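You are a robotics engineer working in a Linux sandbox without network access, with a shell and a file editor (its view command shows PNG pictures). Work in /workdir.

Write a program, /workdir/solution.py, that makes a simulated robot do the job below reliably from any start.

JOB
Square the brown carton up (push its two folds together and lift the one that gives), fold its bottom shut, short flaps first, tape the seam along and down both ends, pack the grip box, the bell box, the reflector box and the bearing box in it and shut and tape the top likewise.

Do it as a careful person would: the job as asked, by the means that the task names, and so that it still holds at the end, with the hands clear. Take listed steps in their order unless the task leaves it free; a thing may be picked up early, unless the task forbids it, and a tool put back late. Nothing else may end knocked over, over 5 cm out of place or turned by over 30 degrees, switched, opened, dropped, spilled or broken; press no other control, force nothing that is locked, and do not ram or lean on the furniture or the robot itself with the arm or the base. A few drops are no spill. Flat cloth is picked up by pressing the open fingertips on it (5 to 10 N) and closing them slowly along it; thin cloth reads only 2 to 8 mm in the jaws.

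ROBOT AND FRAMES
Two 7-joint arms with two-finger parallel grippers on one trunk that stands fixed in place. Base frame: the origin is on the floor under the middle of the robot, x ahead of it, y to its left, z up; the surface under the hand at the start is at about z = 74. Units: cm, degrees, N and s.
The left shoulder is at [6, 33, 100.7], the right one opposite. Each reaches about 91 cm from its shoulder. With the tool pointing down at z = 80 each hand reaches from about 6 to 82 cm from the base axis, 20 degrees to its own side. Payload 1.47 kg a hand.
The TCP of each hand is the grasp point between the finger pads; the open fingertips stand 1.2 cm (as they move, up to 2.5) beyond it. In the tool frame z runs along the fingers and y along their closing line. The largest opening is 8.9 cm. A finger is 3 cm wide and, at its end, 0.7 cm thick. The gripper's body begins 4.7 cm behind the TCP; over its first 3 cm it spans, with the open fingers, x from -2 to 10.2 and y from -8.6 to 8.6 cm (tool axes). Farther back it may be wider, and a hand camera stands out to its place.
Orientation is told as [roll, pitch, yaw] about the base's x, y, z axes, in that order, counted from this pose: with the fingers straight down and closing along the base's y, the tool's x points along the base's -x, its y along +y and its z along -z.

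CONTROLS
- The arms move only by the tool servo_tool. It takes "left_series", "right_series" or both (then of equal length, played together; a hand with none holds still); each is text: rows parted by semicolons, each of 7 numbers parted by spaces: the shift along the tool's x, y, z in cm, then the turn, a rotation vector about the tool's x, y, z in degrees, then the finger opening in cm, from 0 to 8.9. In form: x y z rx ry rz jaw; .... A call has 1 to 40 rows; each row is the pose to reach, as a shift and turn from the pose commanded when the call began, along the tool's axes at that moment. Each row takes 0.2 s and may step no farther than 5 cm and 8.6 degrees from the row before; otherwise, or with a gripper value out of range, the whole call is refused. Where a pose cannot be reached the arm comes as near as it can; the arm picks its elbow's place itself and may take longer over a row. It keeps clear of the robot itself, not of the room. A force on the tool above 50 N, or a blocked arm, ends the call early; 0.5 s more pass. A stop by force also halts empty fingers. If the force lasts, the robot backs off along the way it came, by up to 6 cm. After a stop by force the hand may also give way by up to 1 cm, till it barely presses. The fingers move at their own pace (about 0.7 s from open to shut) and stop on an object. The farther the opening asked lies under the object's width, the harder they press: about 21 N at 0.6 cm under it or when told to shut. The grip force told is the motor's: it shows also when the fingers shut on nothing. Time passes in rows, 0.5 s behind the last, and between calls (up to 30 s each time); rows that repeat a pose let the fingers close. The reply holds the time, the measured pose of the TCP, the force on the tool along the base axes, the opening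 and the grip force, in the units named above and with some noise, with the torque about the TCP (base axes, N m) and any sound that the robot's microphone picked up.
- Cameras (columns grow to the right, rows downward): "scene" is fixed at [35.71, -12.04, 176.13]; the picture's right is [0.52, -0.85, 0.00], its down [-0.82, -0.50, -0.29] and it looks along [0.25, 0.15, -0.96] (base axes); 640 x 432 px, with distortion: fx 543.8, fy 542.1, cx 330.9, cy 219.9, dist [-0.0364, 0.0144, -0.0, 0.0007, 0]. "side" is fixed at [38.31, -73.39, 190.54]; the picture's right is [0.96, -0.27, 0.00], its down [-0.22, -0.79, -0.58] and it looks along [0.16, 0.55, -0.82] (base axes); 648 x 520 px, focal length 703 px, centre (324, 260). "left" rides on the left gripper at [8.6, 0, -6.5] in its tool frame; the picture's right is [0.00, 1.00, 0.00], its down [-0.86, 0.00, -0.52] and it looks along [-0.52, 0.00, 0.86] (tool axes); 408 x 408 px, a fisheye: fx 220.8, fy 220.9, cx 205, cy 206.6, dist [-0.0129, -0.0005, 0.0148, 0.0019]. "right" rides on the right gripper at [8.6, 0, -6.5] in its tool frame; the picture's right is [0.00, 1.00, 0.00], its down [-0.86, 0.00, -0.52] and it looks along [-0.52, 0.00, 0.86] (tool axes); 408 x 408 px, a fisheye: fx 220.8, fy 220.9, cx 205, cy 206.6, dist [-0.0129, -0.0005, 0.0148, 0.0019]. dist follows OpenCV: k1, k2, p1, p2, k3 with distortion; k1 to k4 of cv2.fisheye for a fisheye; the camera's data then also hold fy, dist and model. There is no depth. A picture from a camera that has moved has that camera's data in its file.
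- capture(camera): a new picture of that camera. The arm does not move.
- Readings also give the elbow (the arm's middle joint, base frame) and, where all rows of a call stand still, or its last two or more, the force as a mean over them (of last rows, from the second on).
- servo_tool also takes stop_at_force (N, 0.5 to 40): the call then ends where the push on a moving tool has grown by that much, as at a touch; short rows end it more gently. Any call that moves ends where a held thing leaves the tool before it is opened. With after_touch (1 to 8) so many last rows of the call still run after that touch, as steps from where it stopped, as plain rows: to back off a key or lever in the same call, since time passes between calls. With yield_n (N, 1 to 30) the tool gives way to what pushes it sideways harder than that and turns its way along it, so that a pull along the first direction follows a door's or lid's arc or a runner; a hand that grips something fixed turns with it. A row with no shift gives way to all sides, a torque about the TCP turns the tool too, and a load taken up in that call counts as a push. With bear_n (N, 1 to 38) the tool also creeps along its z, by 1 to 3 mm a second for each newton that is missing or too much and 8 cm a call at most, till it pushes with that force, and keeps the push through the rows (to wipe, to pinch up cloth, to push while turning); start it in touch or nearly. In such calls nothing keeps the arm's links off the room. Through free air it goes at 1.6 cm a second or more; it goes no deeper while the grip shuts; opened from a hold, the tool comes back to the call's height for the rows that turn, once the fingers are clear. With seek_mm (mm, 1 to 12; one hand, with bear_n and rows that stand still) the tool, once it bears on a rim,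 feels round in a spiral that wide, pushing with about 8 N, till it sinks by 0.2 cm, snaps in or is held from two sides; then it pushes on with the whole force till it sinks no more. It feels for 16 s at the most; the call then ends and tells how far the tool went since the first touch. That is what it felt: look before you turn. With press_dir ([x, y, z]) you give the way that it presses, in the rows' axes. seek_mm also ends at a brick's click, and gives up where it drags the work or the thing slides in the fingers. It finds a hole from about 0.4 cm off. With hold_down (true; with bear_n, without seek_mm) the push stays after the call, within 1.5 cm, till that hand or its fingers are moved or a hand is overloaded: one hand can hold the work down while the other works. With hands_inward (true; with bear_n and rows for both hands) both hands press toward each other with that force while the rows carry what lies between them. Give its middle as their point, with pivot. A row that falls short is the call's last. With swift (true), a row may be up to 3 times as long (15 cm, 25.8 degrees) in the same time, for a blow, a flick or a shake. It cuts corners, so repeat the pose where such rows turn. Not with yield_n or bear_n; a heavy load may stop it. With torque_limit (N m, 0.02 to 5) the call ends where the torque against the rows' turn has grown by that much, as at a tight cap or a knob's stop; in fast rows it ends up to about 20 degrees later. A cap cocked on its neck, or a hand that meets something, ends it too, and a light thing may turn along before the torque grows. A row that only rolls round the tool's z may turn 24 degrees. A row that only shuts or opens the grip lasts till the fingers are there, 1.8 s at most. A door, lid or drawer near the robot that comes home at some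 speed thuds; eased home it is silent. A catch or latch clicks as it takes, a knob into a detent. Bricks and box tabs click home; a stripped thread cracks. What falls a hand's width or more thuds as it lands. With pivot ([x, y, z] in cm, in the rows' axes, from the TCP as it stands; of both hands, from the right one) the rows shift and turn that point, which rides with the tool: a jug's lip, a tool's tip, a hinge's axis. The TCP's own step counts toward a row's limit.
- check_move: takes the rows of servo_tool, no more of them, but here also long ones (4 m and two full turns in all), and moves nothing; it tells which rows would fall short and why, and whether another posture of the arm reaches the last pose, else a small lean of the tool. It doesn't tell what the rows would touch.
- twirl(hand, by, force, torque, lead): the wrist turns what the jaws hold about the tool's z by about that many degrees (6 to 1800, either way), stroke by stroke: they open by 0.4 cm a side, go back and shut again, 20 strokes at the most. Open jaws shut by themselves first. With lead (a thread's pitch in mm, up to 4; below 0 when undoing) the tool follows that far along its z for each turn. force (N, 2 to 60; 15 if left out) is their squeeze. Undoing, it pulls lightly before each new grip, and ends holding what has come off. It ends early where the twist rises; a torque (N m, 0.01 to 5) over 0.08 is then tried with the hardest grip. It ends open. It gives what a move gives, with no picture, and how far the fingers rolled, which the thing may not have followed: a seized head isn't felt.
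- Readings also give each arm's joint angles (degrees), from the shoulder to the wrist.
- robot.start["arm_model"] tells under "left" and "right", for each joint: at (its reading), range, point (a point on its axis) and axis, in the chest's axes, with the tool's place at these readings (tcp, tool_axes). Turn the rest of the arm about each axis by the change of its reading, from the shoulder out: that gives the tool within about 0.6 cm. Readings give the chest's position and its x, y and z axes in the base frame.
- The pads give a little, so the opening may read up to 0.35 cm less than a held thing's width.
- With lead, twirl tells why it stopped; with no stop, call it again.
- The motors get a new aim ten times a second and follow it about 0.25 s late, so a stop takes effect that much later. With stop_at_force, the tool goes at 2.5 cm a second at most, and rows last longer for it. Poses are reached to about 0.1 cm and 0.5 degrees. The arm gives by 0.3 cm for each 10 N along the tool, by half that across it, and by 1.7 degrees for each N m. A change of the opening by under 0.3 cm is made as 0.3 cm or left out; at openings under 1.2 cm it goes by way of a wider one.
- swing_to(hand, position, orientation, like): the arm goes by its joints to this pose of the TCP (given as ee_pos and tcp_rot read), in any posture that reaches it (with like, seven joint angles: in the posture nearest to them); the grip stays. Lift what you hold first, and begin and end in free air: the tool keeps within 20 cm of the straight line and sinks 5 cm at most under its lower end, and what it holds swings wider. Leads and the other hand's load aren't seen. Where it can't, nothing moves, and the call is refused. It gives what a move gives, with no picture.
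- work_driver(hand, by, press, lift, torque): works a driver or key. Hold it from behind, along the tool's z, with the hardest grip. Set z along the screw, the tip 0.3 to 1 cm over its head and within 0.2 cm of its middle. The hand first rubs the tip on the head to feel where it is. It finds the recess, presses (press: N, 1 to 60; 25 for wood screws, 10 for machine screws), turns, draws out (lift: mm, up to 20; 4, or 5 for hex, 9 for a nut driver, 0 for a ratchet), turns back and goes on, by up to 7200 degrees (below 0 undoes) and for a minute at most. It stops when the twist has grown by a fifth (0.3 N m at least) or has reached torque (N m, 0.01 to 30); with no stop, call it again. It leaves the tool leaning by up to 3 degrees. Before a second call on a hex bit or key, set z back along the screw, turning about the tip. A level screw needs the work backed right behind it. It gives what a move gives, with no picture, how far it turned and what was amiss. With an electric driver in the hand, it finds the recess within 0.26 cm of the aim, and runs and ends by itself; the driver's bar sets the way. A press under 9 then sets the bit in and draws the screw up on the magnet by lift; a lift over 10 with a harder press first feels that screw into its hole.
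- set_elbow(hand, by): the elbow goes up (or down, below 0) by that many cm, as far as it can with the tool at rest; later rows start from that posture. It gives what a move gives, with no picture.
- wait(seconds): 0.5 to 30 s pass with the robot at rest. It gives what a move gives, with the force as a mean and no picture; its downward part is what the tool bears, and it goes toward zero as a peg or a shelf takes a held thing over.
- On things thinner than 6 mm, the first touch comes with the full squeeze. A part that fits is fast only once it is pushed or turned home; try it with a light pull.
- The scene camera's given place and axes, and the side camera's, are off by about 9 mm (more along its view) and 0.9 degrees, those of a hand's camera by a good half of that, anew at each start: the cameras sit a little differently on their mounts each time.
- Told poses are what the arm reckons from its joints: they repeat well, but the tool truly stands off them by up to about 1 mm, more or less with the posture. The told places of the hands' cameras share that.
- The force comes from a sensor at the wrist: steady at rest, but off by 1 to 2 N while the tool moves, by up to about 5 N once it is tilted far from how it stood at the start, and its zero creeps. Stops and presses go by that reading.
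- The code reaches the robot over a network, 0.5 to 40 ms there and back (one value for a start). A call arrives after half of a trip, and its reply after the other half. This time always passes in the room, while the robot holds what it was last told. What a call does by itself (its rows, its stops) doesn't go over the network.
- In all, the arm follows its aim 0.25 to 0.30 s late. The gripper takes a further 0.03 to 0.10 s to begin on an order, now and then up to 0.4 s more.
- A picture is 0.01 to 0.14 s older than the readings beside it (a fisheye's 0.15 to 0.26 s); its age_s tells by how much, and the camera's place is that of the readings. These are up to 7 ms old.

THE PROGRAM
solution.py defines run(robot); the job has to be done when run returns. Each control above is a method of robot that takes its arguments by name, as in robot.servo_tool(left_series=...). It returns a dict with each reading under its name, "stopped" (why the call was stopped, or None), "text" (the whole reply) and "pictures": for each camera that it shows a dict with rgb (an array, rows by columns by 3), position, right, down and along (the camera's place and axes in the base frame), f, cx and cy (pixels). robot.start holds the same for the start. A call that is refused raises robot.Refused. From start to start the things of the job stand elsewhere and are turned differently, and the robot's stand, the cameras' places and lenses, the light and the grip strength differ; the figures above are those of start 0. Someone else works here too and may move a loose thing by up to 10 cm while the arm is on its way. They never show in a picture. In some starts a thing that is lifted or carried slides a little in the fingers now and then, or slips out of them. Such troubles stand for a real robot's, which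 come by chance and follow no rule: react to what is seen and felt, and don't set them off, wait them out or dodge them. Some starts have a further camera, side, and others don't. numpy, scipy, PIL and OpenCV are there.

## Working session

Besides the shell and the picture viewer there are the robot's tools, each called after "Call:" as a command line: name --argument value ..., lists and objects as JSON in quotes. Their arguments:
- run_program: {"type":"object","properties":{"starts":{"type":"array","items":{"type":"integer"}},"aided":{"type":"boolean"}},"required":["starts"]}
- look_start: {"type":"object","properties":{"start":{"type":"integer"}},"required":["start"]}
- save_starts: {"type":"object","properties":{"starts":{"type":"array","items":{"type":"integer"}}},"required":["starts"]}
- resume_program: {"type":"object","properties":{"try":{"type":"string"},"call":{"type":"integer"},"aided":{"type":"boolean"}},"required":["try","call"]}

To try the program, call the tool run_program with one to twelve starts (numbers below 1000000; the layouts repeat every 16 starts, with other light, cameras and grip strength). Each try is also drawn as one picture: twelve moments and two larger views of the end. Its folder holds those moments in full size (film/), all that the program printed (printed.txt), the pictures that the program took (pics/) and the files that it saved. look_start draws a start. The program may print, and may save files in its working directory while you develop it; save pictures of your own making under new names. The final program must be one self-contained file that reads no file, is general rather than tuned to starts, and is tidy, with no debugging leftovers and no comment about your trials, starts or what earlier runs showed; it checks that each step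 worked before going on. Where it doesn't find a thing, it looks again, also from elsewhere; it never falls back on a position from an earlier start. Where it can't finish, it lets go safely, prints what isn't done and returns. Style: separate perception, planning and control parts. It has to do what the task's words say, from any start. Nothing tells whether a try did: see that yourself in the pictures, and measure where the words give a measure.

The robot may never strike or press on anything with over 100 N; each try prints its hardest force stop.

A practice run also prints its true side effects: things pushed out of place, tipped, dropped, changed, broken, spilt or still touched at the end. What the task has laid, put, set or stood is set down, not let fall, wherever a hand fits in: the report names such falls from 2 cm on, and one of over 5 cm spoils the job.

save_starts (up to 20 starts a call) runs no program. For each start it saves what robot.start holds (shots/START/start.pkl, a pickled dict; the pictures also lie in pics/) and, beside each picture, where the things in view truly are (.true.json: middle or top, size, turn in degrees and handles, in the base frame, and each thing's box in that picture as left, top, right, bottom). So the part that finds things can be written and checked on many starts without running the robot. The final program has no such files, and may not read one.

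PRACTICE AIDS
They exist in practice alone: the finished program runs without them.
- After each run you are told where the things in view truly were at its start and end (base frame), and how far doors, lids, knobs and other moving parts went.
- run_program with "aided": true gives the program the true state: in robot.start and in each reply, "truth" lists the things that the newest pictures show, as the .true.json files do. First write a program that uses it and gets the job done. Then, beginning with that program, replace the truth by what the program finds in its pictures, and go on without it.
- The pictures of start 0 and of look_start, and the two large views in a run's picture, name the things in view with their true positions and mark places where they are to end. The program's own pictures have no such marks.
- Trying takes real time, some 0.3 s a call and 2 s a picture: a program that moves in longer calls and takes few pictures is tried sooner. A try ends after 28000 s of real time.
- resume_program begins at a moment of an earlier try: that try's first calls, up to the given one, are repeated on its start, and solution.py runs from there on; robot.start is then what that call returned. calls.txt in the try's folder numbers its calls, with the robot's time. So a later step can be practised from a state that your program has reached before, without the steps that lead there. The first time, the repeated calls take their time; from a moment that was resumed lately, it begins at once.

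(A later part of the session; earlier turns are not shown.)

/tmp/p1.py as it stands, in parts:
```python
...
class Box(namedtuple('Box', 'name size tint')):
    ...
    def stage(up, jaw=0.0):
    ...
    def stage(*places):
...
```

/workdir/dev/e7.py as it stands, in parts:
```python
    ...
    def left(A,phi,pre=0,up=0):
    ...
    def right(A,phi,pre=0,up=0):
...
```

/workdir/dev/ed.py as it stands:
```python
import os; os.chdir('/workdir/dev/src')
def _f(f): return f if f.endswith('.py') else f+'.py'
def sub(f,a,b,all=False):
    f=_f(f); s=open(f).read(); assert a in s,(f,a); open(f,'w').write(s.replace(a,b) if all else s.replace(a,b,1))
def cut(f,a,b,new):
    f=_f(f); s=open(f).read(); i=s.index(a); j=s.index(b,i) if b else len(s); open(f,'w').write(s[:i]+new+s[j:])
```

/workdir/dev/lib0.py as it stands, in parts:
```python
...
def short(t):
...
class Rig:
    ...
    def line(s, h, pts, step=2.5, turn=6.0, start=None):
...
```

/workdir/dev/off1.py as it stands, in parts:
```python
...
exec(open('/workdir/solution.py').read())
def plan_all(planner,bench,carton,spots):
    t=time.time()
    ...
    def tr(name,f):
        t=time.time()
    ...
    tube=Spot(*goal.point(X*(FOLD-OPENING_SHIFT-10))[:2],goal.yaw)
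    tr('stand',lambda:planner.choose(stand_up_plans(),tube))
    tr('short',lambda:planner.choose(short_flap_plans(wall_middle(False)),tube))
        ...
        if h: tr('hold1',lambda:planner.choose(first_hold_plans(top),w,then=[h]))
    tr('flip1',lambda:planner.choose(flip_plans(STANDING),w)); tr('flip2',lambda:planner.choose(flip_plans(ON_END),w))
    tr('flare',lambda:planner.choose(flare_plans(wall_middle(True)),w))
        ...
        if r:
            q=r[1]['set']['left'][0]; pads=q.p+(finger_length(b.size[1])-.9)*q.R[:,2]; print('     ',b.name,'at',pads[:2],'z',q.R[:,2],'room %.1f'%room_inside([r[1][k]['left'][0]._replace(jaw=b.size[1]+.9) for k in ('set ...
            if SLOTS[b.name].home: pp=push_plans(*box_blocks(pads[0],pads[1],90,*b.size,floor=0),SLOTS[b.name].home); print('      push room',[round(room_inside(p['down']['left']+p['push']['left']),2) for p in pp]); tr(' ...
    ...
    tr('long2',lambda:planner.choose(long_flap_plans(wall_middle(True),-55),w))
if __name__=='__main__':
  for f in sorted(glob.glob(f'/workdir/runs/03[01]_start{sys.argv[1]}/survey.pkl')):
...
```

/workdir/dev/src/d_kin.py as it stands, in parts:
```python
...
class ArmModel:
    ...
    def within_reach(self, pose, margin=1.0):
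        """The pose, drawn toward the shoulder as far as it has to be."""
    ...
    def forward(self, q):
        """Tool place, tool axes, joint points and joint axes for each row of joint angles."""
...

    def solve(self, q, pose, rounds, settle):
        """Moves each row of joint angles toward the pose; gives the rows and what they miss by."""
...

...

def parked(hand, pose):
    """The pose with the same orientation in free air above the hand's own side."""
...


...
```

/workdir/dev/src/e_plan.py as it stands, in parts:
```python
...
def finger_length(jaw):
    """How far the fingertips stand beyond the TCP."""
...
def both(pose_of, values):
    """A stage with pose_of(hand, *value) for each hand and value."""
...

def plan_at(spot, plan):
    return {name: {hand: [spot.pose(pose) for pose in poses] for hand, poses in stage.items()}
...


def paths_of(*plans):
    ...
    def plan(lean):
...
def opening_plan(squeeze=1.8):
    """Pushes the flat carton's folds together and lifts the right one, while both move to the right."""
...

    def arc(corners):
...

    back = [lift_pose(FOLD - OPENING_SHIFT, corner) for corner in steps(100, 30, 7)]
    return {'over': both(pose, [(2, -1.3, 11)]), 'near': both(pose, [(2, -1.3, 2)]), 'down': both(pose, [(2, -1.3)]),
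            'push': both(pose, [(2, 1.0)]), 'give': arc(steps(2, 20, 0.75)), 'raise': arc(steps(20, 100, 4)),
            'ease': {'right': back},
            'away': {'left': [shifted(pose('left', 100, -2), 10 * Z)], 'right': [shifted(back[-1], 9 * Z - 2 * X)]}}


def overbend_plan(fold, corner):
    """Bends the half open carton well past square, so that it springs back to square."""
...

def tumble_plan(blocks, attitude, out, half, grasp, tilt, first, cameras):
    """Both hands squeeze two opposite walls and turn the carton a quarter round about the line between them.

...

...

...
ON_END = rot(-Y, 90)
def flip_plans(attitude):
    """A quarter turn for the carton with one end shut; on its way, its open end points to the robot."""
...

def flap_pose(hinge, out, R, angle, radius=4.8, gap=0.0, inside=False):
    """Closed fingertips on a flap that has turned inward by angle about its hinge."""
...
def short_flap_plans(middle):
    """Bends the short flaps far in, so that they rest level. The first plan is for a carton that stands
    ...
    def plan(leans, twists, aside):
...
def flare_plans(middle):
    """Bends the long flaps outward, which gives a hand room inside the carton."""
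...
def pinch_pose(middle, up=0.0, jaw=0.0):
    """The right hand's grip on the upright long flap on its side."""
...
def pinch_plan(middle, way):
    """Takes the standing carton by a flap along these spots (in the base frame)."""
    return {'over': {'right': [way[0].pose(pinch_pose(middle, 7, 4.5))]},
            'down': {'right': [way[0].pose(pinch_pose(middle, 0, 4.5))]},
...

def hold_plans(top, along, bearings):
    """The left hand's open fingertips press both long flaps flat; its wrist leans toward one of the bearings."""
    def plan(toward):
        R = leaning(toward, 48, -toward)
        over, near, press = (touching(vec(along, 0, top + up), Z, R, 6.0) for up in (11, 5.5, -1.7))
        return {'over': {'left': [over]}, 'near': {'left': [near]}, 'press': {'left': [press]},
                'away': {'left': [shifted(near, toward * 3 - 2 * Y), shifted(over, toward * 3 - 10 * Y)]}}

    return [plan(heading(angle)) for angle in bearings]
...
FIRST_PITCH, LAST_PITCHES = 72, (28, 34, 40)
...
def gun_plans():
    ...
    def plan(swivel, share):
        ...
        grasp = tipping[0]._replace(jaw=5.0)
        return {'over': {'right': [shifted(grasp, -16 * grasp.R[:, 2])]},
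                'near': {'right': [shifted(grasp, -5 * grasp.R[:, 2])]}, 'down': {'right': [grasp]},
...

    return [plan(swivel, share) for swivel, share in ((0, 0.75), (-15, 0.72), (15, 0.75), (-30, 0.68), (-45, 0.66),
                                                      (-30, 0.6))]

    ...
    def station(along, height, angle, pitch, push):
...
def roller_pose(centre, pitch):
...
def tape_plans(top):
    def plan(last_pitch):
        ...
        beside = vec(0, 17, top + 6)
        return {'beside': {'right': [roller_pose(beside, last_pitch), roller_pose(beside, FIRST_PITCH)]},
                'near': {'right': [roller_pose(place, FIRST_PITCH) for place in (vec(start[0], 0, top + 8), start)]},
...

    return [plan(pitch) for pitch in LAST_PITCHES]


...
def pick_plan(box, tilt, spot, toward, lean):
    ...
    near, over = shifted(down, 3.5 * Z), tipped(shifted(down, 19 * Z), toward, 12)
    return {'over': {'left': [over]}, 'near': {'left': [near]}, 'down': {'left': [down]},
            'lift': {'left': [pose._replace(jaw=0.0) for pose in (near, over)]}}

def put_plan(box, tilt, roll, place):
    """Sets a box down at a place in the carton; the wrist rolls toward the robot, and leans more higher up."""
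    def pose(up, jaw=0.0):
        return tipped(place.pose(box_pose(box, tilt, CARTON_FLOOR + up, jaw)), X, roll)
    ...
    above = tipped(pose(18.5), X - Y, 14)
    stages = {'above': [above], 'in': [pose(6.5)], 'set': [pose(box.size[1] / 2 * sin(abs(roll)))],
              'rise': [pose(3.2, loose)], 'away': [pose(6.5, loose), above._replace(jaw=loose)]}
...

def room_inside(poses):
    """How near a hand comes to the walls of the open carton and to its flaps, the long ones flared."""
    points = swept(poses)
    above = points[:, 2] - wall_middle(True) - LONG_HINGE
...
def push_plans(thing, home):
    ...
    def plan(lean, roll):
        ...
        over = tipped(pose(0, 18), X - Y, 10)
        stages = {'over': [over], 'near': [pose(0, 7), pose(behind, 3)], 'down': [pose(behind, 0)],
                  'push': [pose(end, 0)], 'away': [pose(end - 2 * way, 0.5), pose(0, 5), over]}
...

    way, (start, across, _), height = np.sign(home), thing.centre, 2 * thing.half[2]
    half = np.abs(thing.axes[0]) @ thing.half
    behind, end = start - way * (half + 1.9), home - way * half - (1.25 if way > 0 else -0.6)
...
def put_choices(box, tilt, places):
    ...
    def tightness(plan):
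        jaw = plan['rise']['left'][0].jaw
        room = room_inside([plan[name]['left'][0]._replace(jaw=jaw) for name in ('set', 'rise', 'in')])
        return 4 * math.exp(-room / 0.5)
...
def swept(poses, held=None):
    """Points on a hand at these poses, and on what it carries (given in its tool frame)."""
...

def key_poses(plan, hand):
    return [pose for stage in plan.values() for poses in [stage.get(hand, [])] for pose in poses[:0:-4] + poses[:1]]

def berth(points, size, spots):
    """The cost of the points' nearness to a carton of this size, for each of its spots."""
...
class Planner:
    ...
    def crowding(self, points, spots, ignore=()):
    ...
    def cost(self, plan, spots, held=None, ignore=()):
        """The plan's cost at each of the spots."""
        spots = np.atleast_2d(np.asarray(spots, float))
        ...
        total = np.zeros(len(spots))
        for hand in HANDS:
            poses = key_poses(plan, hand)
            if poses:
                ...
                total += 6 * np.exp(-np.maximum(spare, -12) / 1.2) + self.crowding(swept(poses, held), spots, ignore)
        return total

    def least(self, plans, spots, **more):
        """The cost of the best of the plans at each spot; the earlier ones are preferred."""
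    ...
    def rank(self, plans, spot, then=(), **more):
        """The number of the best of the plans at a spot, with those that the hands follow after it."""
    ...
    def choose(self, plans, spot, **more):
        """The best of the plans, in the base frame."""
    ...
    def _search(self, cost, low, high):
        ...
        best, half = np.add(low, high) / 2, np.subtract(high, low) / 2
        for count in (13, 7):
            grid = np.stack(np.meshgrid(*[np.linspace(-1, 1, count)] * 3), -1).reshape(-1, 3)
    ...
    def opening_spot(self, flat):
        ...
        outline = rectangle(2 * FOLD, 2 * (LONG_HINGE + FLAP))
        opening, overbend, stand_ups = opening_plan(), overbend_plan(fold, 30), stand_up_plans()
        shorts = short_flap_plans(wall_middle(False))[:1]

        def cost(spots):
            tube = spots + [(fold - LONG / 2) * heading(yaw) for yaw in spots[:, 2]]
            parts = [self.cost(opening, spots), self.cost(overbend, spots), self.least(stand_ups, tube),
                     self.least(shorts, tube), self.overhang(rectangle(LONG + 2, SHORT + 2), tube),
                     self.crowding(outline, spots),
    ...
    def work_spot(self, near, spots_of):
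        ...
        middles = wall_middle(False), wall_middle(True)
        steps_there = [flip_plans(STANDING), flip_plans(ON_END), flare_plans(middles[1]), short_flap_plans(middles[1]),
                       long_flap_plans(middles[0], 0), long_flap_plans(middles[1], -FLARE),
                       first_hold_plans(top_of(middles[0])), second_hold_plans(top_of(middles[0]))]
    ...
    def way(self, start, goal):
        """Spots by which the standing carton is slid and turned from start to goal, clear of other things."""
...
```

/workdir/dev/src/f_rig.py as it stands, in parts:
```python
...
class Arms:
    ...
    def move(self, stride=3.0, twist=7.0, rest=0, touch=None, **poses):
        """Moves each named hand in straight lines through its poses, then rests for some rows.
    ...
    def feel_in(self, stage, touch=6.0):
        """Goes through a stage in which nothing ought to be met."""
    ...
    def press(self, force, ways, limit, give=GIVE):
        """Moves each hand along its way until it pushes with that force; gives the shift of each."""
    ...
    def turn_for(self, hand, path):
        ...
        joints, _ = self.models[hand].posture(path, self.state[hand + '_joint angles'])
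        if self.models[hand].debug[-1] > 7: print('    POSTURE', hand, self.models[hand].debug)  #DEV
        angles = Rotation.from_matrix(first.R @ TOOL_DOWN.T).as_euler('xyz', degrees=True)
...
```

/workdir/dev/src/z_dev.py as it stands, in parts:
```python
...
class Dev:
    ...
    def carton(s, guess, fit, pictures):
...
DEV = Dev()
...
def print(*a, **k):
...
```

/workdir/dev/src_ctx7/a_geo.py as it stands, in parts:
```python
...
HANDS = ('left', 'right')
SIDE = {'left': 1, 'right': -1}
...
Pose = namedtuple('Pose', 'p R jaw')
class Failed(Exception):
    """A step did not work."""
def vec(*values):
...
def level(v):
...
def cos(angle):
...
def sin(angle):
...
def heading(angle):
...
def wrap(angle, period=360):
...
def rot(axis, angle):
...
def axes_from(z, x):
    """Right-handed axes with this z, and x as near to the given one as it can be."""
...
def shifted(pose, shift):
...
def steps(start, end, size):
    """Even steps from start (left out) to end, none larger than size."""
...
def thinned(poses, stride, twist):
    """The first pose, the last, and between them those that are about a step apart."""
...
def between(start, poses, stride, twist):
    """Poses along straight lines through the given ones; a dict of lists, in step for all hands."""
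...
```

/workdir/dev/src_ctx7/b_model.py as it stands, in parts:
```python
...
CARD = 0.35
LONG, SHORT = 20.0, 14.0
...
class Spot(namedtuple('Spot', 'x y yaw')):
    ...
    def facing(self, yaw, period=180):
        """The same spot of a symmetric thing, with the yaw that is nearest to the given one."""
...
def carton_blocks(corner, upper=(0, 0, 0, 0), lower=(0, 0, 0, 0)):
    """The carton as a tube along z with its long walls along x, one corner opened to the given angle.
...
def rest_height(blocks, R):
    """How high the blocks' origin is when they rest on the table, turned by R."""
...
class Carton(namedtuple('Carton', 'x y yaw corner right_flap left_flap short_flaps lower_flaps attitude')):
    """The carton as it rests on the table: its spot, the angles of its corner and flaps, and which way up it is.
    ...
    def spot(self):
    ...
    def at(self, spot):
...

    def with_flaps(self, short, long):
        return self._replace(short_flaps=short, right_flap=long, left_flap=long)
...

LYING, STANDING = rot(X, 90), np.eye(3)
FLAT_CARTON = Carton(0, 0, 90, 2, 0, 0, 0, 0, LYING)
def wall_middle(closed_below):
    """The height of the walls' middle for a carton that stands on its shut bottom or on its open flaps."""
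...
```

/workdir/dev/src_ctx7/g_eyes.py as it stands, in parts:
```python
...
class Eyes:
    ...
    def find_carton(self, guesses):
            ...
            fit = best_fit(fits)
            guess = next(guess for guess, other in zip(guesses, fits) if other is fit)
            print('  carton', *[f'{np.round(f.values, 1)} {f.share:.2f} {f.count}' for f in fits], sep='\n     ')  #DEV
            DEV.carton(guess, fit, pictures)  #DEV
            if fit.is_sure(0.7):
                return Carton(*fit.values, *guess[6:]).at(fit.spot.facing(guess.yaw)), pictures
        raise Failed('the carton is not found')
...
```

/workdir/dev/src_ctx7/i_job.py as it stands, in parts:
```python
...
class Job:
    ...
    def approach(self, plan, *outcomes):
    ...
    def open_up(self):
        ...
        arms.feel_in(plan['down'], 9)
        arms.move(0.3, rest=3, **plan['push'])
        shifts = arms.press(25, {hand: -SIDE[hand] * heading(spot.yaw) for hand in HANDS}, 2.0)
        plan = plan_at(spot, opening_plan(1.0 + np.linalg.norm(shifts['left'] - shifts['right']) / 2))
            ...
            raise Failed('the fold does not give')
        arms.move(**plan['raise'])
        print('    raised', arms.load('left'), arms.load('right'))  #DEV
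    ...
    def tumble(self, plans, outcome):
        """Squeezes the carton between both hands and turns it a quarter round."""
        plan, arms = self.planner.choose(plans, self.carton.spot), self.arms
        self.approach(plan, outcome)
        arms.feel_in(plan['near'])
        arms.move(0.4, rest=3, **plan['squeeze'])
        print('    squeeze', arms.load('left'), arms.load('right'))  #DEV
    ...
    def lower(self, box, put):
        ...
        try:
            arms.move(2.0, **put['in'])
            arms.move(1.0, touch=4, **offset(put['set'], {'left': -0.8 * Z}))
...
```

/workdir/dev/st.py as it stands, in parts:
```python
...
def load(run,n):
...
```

```bash
cd /workdir; python - <<'E'
exec(open('/workdir/dev/ed.py').read())
cut('d_kin',"    def solve(self","def parked(",'''    def solve(self, q, pose, rounds, rest=None):
        """Moves each row of joint angles toward the pose by the least turns, as the robot does.

        With rest, the shoulders settle toward these angles. Gives the rows, what they miss by and the elbows.
        """
        for step in range(rounds + 1):
            tcp, tool, points, axes = self.forward(q)
            turn = Rotation.from_matrix(pose.R @ tool.transpose(0, 2, 1)).as_rotvec()
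            miss = np.hstack([(pose.p - tcp) / 30, turn])
            if step == rounds:
                return q, 30 * np.linalg.norm(miss, axis=1), points[:, 3]
            jac = np.concatenate([np.cross(axes, tcp[:, None] - points) / 30, axes], 2).transpose(0, 2, 1)
            inverse = jac.transpose(0, 2, 1) @ np.linalg.inv(jac @ jac.transpose(0, 2, 1) + 1e-3 * np.eye(6))
            wish = np.zeros_like(q) if rest is None or step > rounds - 5 else (rest - q) * [0.1, 0.1, 0.3, 0, 0, 0, 0]
            dq = wish + (inverse @ (miss - (jac @ wish[..., None])[..., 0])[..., None])[..., 0]
            dq *= np.minimum(1, 0.35 / (np.abs(dq).max(1, keepdims=True) + 1e-9))
            q = np.clip(q + dq, self.low, self.high)

    def posture(self, path, now=None):
        """The joint angles at the parking place from which the path is followed best, and the strain of that.

        The strain grows as poses are missed, as joints whirl or come near their limits, and as the elbow
        sinks or comes near the trunk.
        """
        start, path = parked(self.hand, path[0]), [self.within_reach(pose, 0) for pose in thinned(path, 5, 12)]
        seeds = np.array([self.REST + np.radians([-swivel, 0, swivel, 0, a, b, c]) for swivel in (-40, 0, 40)
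                          for a in (-110, -40, 40, 110) for b in (0, -110) for c in (-100, 100)])
        first, worst, _ = self.solve(seeds, start, 40, seeds)
        q, room, whirl, stray = first, np.pi, 0, 0
        for pose in between({self.hand: start}, {self.hand: path}, 6, 12)[self.hand]:
            before, (q, miss, elbow) = q, self.solve(q, pose, 4)
            worst = np.maximum(worst, miss)
            room = np.minimum(room, np.delete(np.minimum(q - self.low, self.high - q), 3, 1).min(1))
            whirl = np.maximum(whirl, np.abs(q - before)[:, 4:].max(1) - 0.5)
            aside = (self.shoulder - elbow) * [0, SIDE[self.hand], 1] - [0, 14, -8]
            stray = np.maximum(stray, aside.max(1))
        strain = 50 * np.maximum(worst - 0.1, 0) + 20 * np.maximum(0.45 - room, 0) + 4 * whirl + stray / 3
        cost = strain + np.abs(first - self.REST) @ [0.4, 0.4, 0.4, 0, 0.3, 0.1, 0.05]
        if now is not None:
            cost += np.abs(first - np.radians(now)) @ [0, 0, 0, 0, 0.2, 0.1, 0.1]
        i = cost.argmin(); self.debug = (np.degrees(first[i]).round().astype(int).tolist(), np.degrees(q[i]).round().astype(int).tolist(), *[round(float(v), 2) for v in (worst[i], np.degrees(room[i]), whirl[i], stray[i], strain[i])])  #DEV
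        return np.degrees(first[cost.argmin()]), strain[cost.argmin()]


''')
sub('f_rig',"debug[-1] > 7","debug[-1] > 2")
# reach slack for the stages in free air
cut('e_plan',"def key_poses","def berth",'''def key_poses(plan, hand, leave_out=()):
    return [pose for name, stage in plan.items() if name not in leave_out
            for poses in [stage.get(hand, [])] for pose in poses[:0:-4] + poses[:1]]


''')
cut('e_plan',"        for hand in HANDS:\n            poses = key_poses(plan, hand)","        return total",'''
        def spare(hand, poses):
            places, pointing = (np.einsum('nij,mj->nmi', turns, part)
                                for part in ([pose.p for pose in poses], [pose.R[:, 2] for pose in poses]))
            return self.models[hand].spare(places + level(spots)[:, None], pointing).min(1)

        for hand in paths_of(plan):
            poses, working = key_poses(plan, hand), key_poses(plan, hand, ('over', 'away'))
            reach = np.minimum(spare(hand, working), spare(hand, poses) + 3)
            total += 6 * np.exp(-np.maximum(reach, -12) / 1.2) + self.crowding(swept(poses, held), spots, ignore)
''')
sub('e_plan','"""The plan\'s cost at each of the spots."""','"""The plan\'s cost at each of the spots; high over the work, a hand may fall a little short."""')
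sub('e_plan','for count in (13, 7):','for count in (13, 7, 5):')
sub('e_plan',"""    return {'over': both(pose, [(2, -1.3, 11)]), 'near': both(pose, [(2, -1.3, 2)]), 'down': both(pose, [(2, -1.3)]),
            'push': both(pose, [(2, 1.0)]), 'give': arc(steps(2, 20, 0.75)), 'raise': arc(steps(20, 100, 4)),
""","""    return {'over': both(pose, [(2, -0.9, 11)]), 'near': both(pose, [(2, -0.9, 2)]), 'down': both(pose, [(2, -0.9)]),
            'push': both(pose, [(2, 1.0)]), 'give': arc([*steps(2, 20, 0.75), *steps(20, 44, 4)]),
            'undo': both(pose, [(corner, 0.6) for corner in steps(44, 2, 4)]), 'raise': arc(steps(44, 100, 4)),
""")
cut('i_job',"        arms.move(0.3, rest=3, **plan['push'])\n        shifts = arms.press(25","        arms.move(**plan['raise'])",'''        for force in (32, 41):
            arms.move(0.3, rest=3, **plan['push'])
            shifts = arms.press(force, {hand: -SIDE[hand] * heading(spot.yaw) for hand in HANDS}, 3.0)
            squeeze = 1.0 + np.linalg.norm(shifts['left'] - shifts['right']) / 2
            arms.move(rest=2, **plan_at(spot, opening_plan(squeeze))['give'])
            print('    gave', arms.load('left'), arms.load('right'))  #DEV
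            if np.linalg.norm(arms.load('right')) < 10.5:
                break
            arms.move(**plan['undo'])
        else:
            arms.move(0.5, **plan['down'])
            raise Failed('the fold does not give')
''')
sub('g_eyes',"""            guess = next(guess for guess, other in zip(guesses, fits) if other is fit)
""","""            guess = next(guess for guess, other in zip(guesses, fits) if other is fit)
""")
sub('g_eyes',"return Carton(*fit.values, *guess[6:]).at(fit.spot.facing(guess.yaw)), pictures","return Carton(*fit.values, *guess[6:]).facing(np.mean([each.yaw for each in guesses])), pictures")
sub('b_model',"""    def with_flaps(""","""    def facing(self, yaw):
        \"\"\"The same carton, with its frame turned end for end if that brings it nearer to this yaw.\"\"\"
        turned_round = self._replace(right_flap=self.left_flap, left_flap=self.right_flap)
        return (self if abs(wrap(self.yaw - yaw)) < 90 else turned_round).at(self.spot.facing(yaw))

    def with_flaps(""")
E
python dev/mk3.py; cat > /tmp/t1.py <<'E'
exec(open('/workdir/dev/st.py').read())
for run in ('036_start17','036_start19','038_start25','036_start18','038_start22'):
    J=load(run,7); print(run,np.round(J.carton.spot))
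    for att in (STANDING,ON_END):
        t=time.time(); P=flip_plans(att); i=J.planner.rank(P,J.carton.spot)
        for h,p in paths_of(plan_at(J.carton.spot,P[i])).items():
            J.models[h].posture(p); print('    ',h,J.models[h].debug, round(time.time()-t,1))
E
python /tmp/t1.py
```

```text
ok 2270 lines
036_start17 [ 55. -18. 196.]
  costs [2.  2.1 0.5 0.5 0.6 0.6 4.9 5.  1.1 1.2 1.1 1.2] chose 3 0.8
     left ([-10, -9, -4, 114, -99, -54, 16], [-45, 64, 83, 124, -18, 20, -28], 0.0, 25.62, 0.0, 0.71, 0.29) 0.6
     right ([-10, -33, -4, 131, 73, 85, 16], [-9, 52, -14, 57, 47, 122, 73], 0.0, 55.99, 0.0, -0.0, 0.0) 0.7
  costs [3.7 2.6 2.6 0.7 2.9 0.7 5.5 5.  1.6 1.1 1.8 1.1] chose 3 2.7
     left ([-10, -9, -4, 114, -99, -54, 16], [-44, 65, 79, 124, -16, 17, -33], 0.0, 21.83, 0.0, 1.96, 2.03) 1.1
     right ([-10, -33, -4, 131, 73, 85, 16], [-8, 53, -15, 59, 46, 119, 70], 0.0, 58.71, 0.0, -0.0, 0.0) 1.2
036_start19 [ 55. -15. 198.]
  costs [3.5 3.6 0.6 0.7 0.5 0.6 8.6 8.7 1.3 1.4 1.1 1.2] chose 3 1.5
     left ([-52, -11, 33, 114, -93, -59, 15], [-49, 47, 83, 127, 23, 21, -59], 0.0, 23.47, 0.0, -0.0, 0.81) 1.1
     right ([-7, -33, -7, 131, 71, 86, 16], [-6, 54, -14, 53, 49, 122, 75], 0.0, 55.89, 0.0, -0.0, 0.0) 1.2
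  costs [4.1 4.1 0.9 0.7 1.1 0.6 8.6 8.6 1.3 1.3 1.1 1.2] chose 3 3.1
     left ([-52, -11, 33, 114, -93, -59, 15], [-47, 50, 79, 128, 23, 18, -62], 0.0, 19.11, 0.0, -0.0, 2.35) 1.2
     right ([-7, -33, -7, 131, 71, 86, 16], [-5, 55, -15, 56, 48, 119, 72], 0.0, 57.48, 0.0, -0.0, 0.0) 1.2
038_start25 [ 54. -19. 195.]
  costs [1.1 1.1 0.6 0.4 0.7 0.5 2.6 2.7 0.9 1.  1.  1.1] chose 3 0.9
     left ([-10, -8, -4, 113, -99, -54, 16], [-45, 65, 83, 124, -19, 20, -28], 0.0, 25.34, 0.0, 0.82, 0.43) 0.6
     right ([-10, -32, -4, 131, 73, 84, 16], [-9, 49, -15, 61, 46, 121, 71], 0.0, 57.38, 0.0, -0.0, 0.0) 0.7
  costs [10.3  1.4 22.1  0.5 24.7  0.6  3.2  2.7  1.5  1.   1.6  1.1] chose 1 1.5
     left ([-51, -10, 34, 112, -102, -62, 29], [-41, 58, 77, 121, 17, 25, -50], 0.0, 31.6, 0.02, -0.0, 0.08) 0.8
     right ([-11, -32, -4, 131, 66, 88, 26], [-11, 60, -11, 49, 45, 127, 83], 0.0, 51.04, 0.0, 0.18, 0.06) 0.9
036_start18 [ 65.  -2. 179.]
  costs [ 1.3  1.3  0.5  0.6  0.8  0.9 11.7 11.8  1.5  1.6  1.2  1.3] chose 2 0.5
     left ([1, -33, 1, 132, 78, 56, 22], [2, 46, -3, 68, 57, 94, 92], 0.0, 60.41, 0.0, -0.0, 0.0) 0.3
     right ([-7, -32, -3, 131, 75, 65, 20], [-2, 43, -3, 73, 55, 94, 90], 0.0, 62.03, 0.0, -0.0, 0.0) 0.4
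  costs [ 5.   1.9  9.3  0.9 20.4  1.1 13.4 12.8  2.1  1.7  1.7  1.4] chose 10 1.7
     left ([3, -31, 1, 131, 83, 42, 12], [4, 42, -1, 74, 47, 83, 86], 0.0, 38.52, 0.0, -0.0, 0.0) 0.6
     right ([-4, -30, -3, 130, 80, 51, 10], [1, 39, -1, 78, 46, 83, 84], 0.0, 40.48, 0.0, -0.0, 0.0) 0.7
038_start22 [ 58. -20. 190.]
  costs [ 5.2  4.   2.4  0.7  2.5  0.6 10.6 10.6  1.4  1.5  1.1  1.2] chose 5 0.6
     left ([-51, -10, 34, 114, -88, -64, 2], [-32, 49, 72, 111, 15, 26, -62], 0.0, 30.29, 0.0, -0.0, 0.0) 0.3
     right ([-8, -32, -4, 131, 79, 76, 9], [-9, 47, -19, 65, 52, 114, 65], 0.0, 63.94, 0.0, -0.0, 0.0) 0.4
  costs [ 45.3   5.9 161.5   1.6 170.9   1.2  16.   10.9   6.4   1.5   5.4   1.2] chose 5 1.2
     left ([-51, -10, 34, 114, -88, -64, 2], [-31, 52, 69, 111, 16, 24, -66], 0.0, 26.47, 0.0, -0.0, 0.0) 0.3
     right ([-8, -32, -4, 131, 79, 76, 9], [-8, 49, -19, 67, 52, 112, 62], 0.0, 63.02, 0.0, -0.0, 0.0) 0.3
```

```bash
cd /workdir; cat > dev/off2.py <<'E'
import sys,io
exec(open('/workdir/dev/st.py').read())
src=open('/workdir/dev/off1.py').read(); exec(src[src.index('def plan_all'):src.index("if __name__")])
J=load(sys.argv[1],1); print('edge',J.bench.edge); plan_all(J.planner,J.bench,J.carton,J.spots)
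E
cat > /tmp/off2.sh <<'E'
mkdir -p /tmp/w; cd /tmp/w; echo "$@" | tr ' ' '\n' | OMP_NUM_THREADS=1 xargs -P2 -I{} sh -c 'python /workdir/dev/off2.py {} > o{}.txt 2>&1'
for s in "$@"; do echo == $s; grep -vE "Fit|^ t |push room| at " o$s.txt | cut -c1-230; done
E
time sh /tmp/off2.sh 038_start23 038_start28 038_start21 038_start22
```

```text
== 038_start23
edge 50.0
opening spot [[66.8, -28.1, 55.8], [57.0, -26.1, 94.2]] [[132158.9, 132160.0, 132242.4, 132158.8, 0.2, 1.1, 0.3, 0.0], [4.8, 1.7, 10.8, 2.6, 4.4, 2.3, 5.0, 1.7]]
  slide 9.7 over/l spare -0.1; near/l spare -0.2; press/l spare -0.3; slide/l spare -0.3
  open 4.8 
  stand 16.3 loose/r spare -0.2; away/r spare -2.2
  short 3.2 away/l spare -1.1
work spot [ 60.2 -19.9 181.7] [[0.4, 0.7, 0.1, 0.2, 0.0, 0.0, 0.0, 0.0, 1.1, 1.7, 0.4, 11.2, 4.9, 11.1, 3.3, 1.7, 0.8, 4.4, 0.0]]
  tape 1.7 away/r spare 0.3
  grip box 11.7 
  push 2.9 
  bell box 5.8 
  reflector box 18.5 
  bearing box 3.6 
== 038_start28
edge 44.5
opening spot [[57.2, -21.5, 82.9], [53.8, -19.8, 77.5]] [[12.1, 20.5, 21.0, 1.2, 0.1, 0.0, 0.0, 0.0], [3.3, 1.6, 3.3, 0.2, 6.1, 0.1, 0.0, 0.5]]
  open 3.3 
  stand 3.4 
work spot [ 57.2 -16.9 189.7] [[0.3, 0.5, 0.0, 0.1, 0.0, 0.0, 0.0, 0.0, 0.6, 0.9, 0.0, 4.6, 4.2, 4.4, 1.0, 0.2, 0.1, 1.0, 0.0]]
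  grip box 4.6 
  bell box 4.5 
  reflector box 4.6 
== 038_start21
edge 39.5
opening spot [[64.0, -13.2, 96.7], [51.0, -9.2, 82.5]] [[93.9, 41.6, 876.3, 0.4, 0.0, 4.8, 1.2, 0.0], [0.4, 0.0, 0.9, 0.0, 0.2, 0.1, 0.1, 1.6]]
work spot [ 54.2  -5.  200.3] [[1.1, 1.5, 0.0, 0.2, 0.0, 0.0, 0.0, 0.0, 1.2, 0.8, 0.1, 1.8, 1.1, 6.2, 2.2, 0.0, 0.0, 0.4, 0.0]]
  flip2 4.0 away/r spare 0.6
  reflector box 6.3 
== 038_start22
edge 45.0
opening spot [[61.4, -26.4, 93.7], [54.2, -25.7, 93.3]] [[0.7, 24.2, 158.1, 46.4, 0.0, 0.0, 0.0, 0.0], [1.6, 0.3, 3.3, 0.5, 0.4, 0.1, 0.0, 0.7]]
  stand 8.2 
work spot [ 57.2 -20.  187.7] [[0.4, 1.1, 0.0, 0.3, 0.0, 0.0, 0.0, 0.0, 0.7, 0.9, 3.1, 7.1, 3.7, 4.1, 1.5, 0.5, 0.3, 1.3, 0.0]]
  gun 3.5 
  gun 3.1 
  grip box 7.1 
  bell box 3.8 
  reflector box 4.1 
real	0m31.647s
user	0m59.910s
sys	0m2.176s
```

```bash
cd /workdir; python - <<'E'
exec(open('/workdir/dev/ed.py').read())
cut('e_plan',"def tumble_plan(","def flap_pose(",'''def tumble_plans(blocks, attitude, out, half, grasp, firsts, cameras):
    """For each hand, its plans to squeeze the carton and turn it a quarter round about the line between the hands.

    out is the left wall's normal and grasp a point of the carton on that line. A hand stands tilt degrees
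    off the line, at first toward the direction that lies first degrees round from straight up.
    """
    def plan(hand, tilt, first, camera):
        def pose(share, gap, up):
            normal, lean, turn = out * SIDE[hand], rot(out, first + share * 90) @ Z, rot(out, share * 90) @ attitude
            R = axes_from(-normal * cos(tilt) - lean * sin(tilt), camera * lean)
            tips = (rest_height(blocks, turn) + up) * Z + turn @ grasp + normal * (half + gap)
            return Pose(tips - finger_length(5) * R[:, 2] - 1.5 * camera * R[:, 0], R, 5.0)

        return one(hand, over=[pose(0, 3, 10)], near=[pose(0, 2, 0)], squeeze=[pose(0, -0.6, 0)],
                   turn=[pose(share, -0.6, 1.0) for share in np.linspace(0, 1, 19)],
                   lower=[pose(1, -0.6, 0)], loose=[pose(1, 2, 0)], away=[pose(1, 4, 10)])

    return [[plan(hand, tilt, first, camera) for tilt in (35, 45) for first in firsts for camera in cameras[hand]]
            for hand in HANDS]


def stand_up_plans():
    cameras = dict.fromkeys(HANDS, [-1])
    return tumble_plans(carton_blocks(90), LYING, X, LONG / 2 + CARD, 0 * Z, (-45, -57, -66), cameras)


def flip_plans(attitude):
    """A quarter turn for the carton with one end shut; on its way, its open end points to the robot."""
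    grasp, cameras = -2.2 * Z * (attitude is ON_END), {'left': [-1, 1], 'right': [-1]}
    return tumble_plans(carton_blocks(90, (90,) * 4), attitude, -Y, SHORT / 2 + CARD, grasp, (-50, -62, -72), cameras)


''')
sub('b_model',"LYING, STANDING = rot(X, 90), np.eye(3)","LYING, STANDING, ON_END = rot(X, 90), np.eye(3), rot(-Y, 90)")
sub('e_plan',"def plan_at(spot, plan):",'''def one(hand, **stages):
    """A plan for one hand."""
    return {name: {hand: poses} for name, poses in stages.items()}


def plan_at(spot, plan):''')
sub('e_plan',"""        return {'over': {'left': [over]}, 'near': {'left': [near]}, 'press': {'left': [press]},
                'away': {'left': [shifted(near, toward * 3 - 2 * Y), shifted(over, toward * 3 - 10 * Y)]}}
""","""        return one('left', over=[over], near=[near], press=[press],
                   away=[shifted(near, toward * 3 - 2 * Y), shifted(over, toward * 3 - 10 * Y)])
""")
cut('e_plan',"    return {'over': {'right': [way[0].pose(pinch","\n\ndef hold_plans","""    return one('right', over=[way[0].pose(pinch_pose(middle, 7, 4.5))], down=[way[0].pose(pinch_pose(middle, 0, 4.5))],
               slide=[spot.pose(pinch_pose(middle)) for spot in way],
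               away=[way[-1].pose(pinch_pose(middle, up, 4.5)) for up in (0, 7)])
""")
cut('e_plan',"        return {'over': {'right': [shifted(grasp, -16","\n    return [plan(swivel, share)","""        return one('right', over=[shifted(grasp, -16 * grasp.R[:, 2])], near=[shifted(grasp, -5 * grasp.R[:, 2])],
                   down=[grasp], tip=tipping, away=[shifted(tipping[-1], 9 * Z - 3 * X)])
""")
cut('e_plan',"        return {'beside': {'right'","\n    return [plan(pitch) for pitch","""        return one('right', beside=[roller_pose(beside, pitch) for pitch in (last_pitch, FIRST_PITCH)],
                   near=[roller_pose(place, FIRST_PITCH) for place in (vec(start[0], 0, top + 8), start)],
                   roll=[roller_pose(station.centre, station.pitch) for station in track],
                   away=[roller_pose(end, last_pitch), roller_pose(vec(end[0], 0, top + 4), last_pitch),
                         roller_pose(beside, 50)])
""")
cut('e_plan',"    return {'over': {'left': [over]}, 'near': {'left': [near]}, 'down'","\n\ndef put_plan","""    return one('left', over=[over], near=[near], down=[down], lift=[pose._replace(jaw=0.0) for pose in (near, over)])
""")
cut('e_plan',"    stages = {'above': [above]","\n\ndef room_inside","""    return one('left', above=[above], inside=[pose(6.5)], set=[pose(box.size[1] / 2 * sin(abs(roll)))],
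               rise=[pose(3.2, loose)], away=[pose(6.5, loose), above._replace(jaw=loose)])
""")
cut('e_plan',"        stages = {'over': [over], 'near': [pose(0, 7)","\n    way, (start","""        return one('left', over=[over], near=[pose(0, 7), pose(behind, 3)], down=[pose(behind, 0)],
                   push=[pose(end, 0)], away=[pose(end - 2 * way, 0.5), pose(0, 5), over])
""")
sub('e_plan',"('set', 'rise', 'in')","('set', 'rise', 'inside')"); sub('i_job',"put['in']","put['inside']")
sub('e_plan',"self.least(stand_ups, tube),\n                     self.least(shorts, tube), self.overhang","\n                     *[self.least(plans, tube) for plans in steps_there], self.overhang")
sub('e_plan',"""        opening, overbend, stand_ups = opening_plan(), overbend_plan(fold, 30), stand_up_plans()
        shorts = short_flap_plans(wall_middle(False))[:1]
""","""        opening, overbend = opening_plan(), overbend_plan(fold, 30)
        steps_there = [*stand_up_plans(), short_flap_plans(wall_middle(False))[:1]]
""")
sub('e_plan',"[flip_plans(STANDING), flip_plans(ON_END), flare_plans(middles[1]), short_flap_plans(middles[1]),\n                       long","[*flip_plans(STANDING), *flip_plans(ON_END), flare_plans(middles[1]), short_flap_plans(middles[1]),\n                       long")
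sub('i_job',"""        plan, arms = self.planner.choose(plans, self.carton.spot), self.arms
        self.approach(plan, outcome)
        arms.feel_in(plan['near'])
        arms.move(0.4""","""        left, right = (self.planner.choose(options, self.carton.spot) for options in plans)
        plan, arms = {name: left[name] | right[name] for name in left}, self.arms
        self.approach(plan, outcome)
        arms.feel_in(plan['near'])
        arms.move(0.4""")
s=open('dev/off1.py').read()
s=s.replace("tr('stand',lambda:planner.choose(stand_up_plans(),tube))","[tr('stand',lambda:planner.choose(o,tube)) for o in stand_up_plans()]")
s=s.replace("tr('flip1',lambda:planner.choose(flip_plans(STANDING),w)); tr('flip2',lambda:planner.choose(flip_plans(ON_END),w))","[tr('flip',lambda:planner.choose(o,w)) for o in flip_plans(STANDING)+flip_plans(ON_END)]").replace("'rise','in'","'rise','inside'")
open('dev/off1.py','w').write(s)
E
grep -n "ON_END = " dev/src/*.py; python --version; python dev/mk3.py;  sh /tmp/off2.sh 038_start23 038_start28 038_start21 038_start22
```

```text
dev/src/b_model.py:123:LYING, STANDING, ON_END = rot(X, 90), np.eye(3), rot(-Y, 90)
Python 3.13.15
ok 2269 lines
== 038_start23
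edge 50.0
opening spot [[66.8, -28.1, 55.8], [57.0, -26.1, 96.7]] [[132158.9, 132160.0, 132179.0, 0.0, 132158.8, 0.2, 1.1, 0.3, 0.0], [2.4, 1.3, 0.5, 5.3, 2.0, 5.8, 2.3, 2.4, 1.7]]
  slide 9.7 over/l spare -0.1; near/l spare -0.2; press/l spare -0.3; slide/l spare -0.3
Traceback (most recent call last):
  File "/workdir/dev/off2.py", line 4, in <module>
    J=load(sys.argv[1],1); print('edge',J.bench.edge); plan_all(J.planner,J.bench,J.carton,J.spots)
                                                       ~~~~~~~~^^^^^^^^^^^^^^^^^^^^^^^^^^^^^^^^^^^^
  File "<string>", line 26, in plan_all
  File "<string>", line 7, in tr
  File "<string>", line 26, in <lambda>
  File "<string>", line 1323, in choose
  File "<string>", line 1318, in rank
  File "<string>", line 1293, in cost
  File "<string>", line 847, in paths_of
AttributeError: 'list' object has no attribute 'values'
== 038_start28
edge 44.5
opening spot [[57.2, -21.5, 82.9], [54.8, -20.5, 74.2]] [[12.1, 20.5, 0.5, 20.0, 1.2, 0.1, 0.0, 0.0, 0.0], [1.4, 1.2, 0.8, 0.9, 0.7, 4.7, 0.0, 0.0, 0.4]]
Traceback (most recent call last):
  File "/workdir/dev/off2.py", line 4, in <module>
    J=load(sys.argv[1],1); print('edge',J.bench.edge); plan_all(J.planner,J.bench,J.carton,J.spots)
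                                                       ~~~~~~~~^^^^^^^^^^^^^^^^^^^^^^^^^^^^^^^^^^^^
  File "<string>", line 26, in plan_all
  File "<string>", line 7, in tr
  File "<string>", line 26, in <lambda>
  File "<string>", line 1323, in choose
  File "<string>", line 1318, in rank
  File "<string>", line 1293, in cost
  File "<string>", line 847, in paths_of
AttributeError: 'list' object has no attribute 'values'
== 038_start21
edge 39.5
opening spot [[64.0, -13.2, 96.7], [51.0, -9.2, 82.5]] [[93.9, 41.6, 0.5, 875.2, 0.4, 0.0, 4.8, 1.2, 0.0], [0.4, 0.0, 0.4, 0.9, 0.0, 0.2, 0.1, 0.1, 1.6]]
Traceback (most recent call last):
  File "/workdir/dev/off2.py", line 4, in <module>
    J=load(sys.argv[1],1); print('edge',J.bench.edge); plan_all(J.planner,J.bench,J.carton,J.spots)
                                                       ~~~~~~~~^^^^^^^^^^^^^^^^^^^^^^^^^^^^^^^^^^^^
  File "<string>", line 26, in plan_all
  File "<string>", line 7, in tr
  File "<string>", line 26, in <lambda>
  File "<string>", line 1323, in choose
  File "<string>", line 1318, in rank
  File "<string>", line 1293, in cost
  File "<string>", line 847, in paths_of
AttributeError: 'list' object has no attribute 'values'
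== 038_start22
edge 45.0
opening spot [[61.4, -26.4, 93.7], [54.2, -26.4, 95.0]] [[0.7, 24.2, 1.9, 30.0, 46.4, 0.0, 0.0, 0.0, 0.0], [0.5, 0.4, 0.7, 2.0, 0.6, 0.5, 0.0, 0.0, 0.7]]
Traceback (most recent call last):
  File "/workdir/dev/off2.py", line 4, in <module>
    J=load(sys.argv[1],1); print('edge',J.bench.edge); plan_all(J.planner,J.bench,J.carton,J.spots)
                                                       ~~~~~~~~^^^^^^^^^^^^^^^^^^^^^^^^^^^^^^^^^^^^
  File "<string>", line 26, in plan_all
  File "<string>", line 7, in tr
  File "<string>", line 26, in <lambda>
  File "<string>", line 1323, in choose
  File "<string>", line 1318, in rank
  File "<string>", line 1293, in cost
  File "<string>", line 847, in paths_of
AttributeError: 'list' object has no attribute 'values'Traceback (most recent call last):
  File "<stdin>", line 84, in <module>
FileNotFoundError: [Errno 2] No such file or directory: 'dev/off1.py'
```

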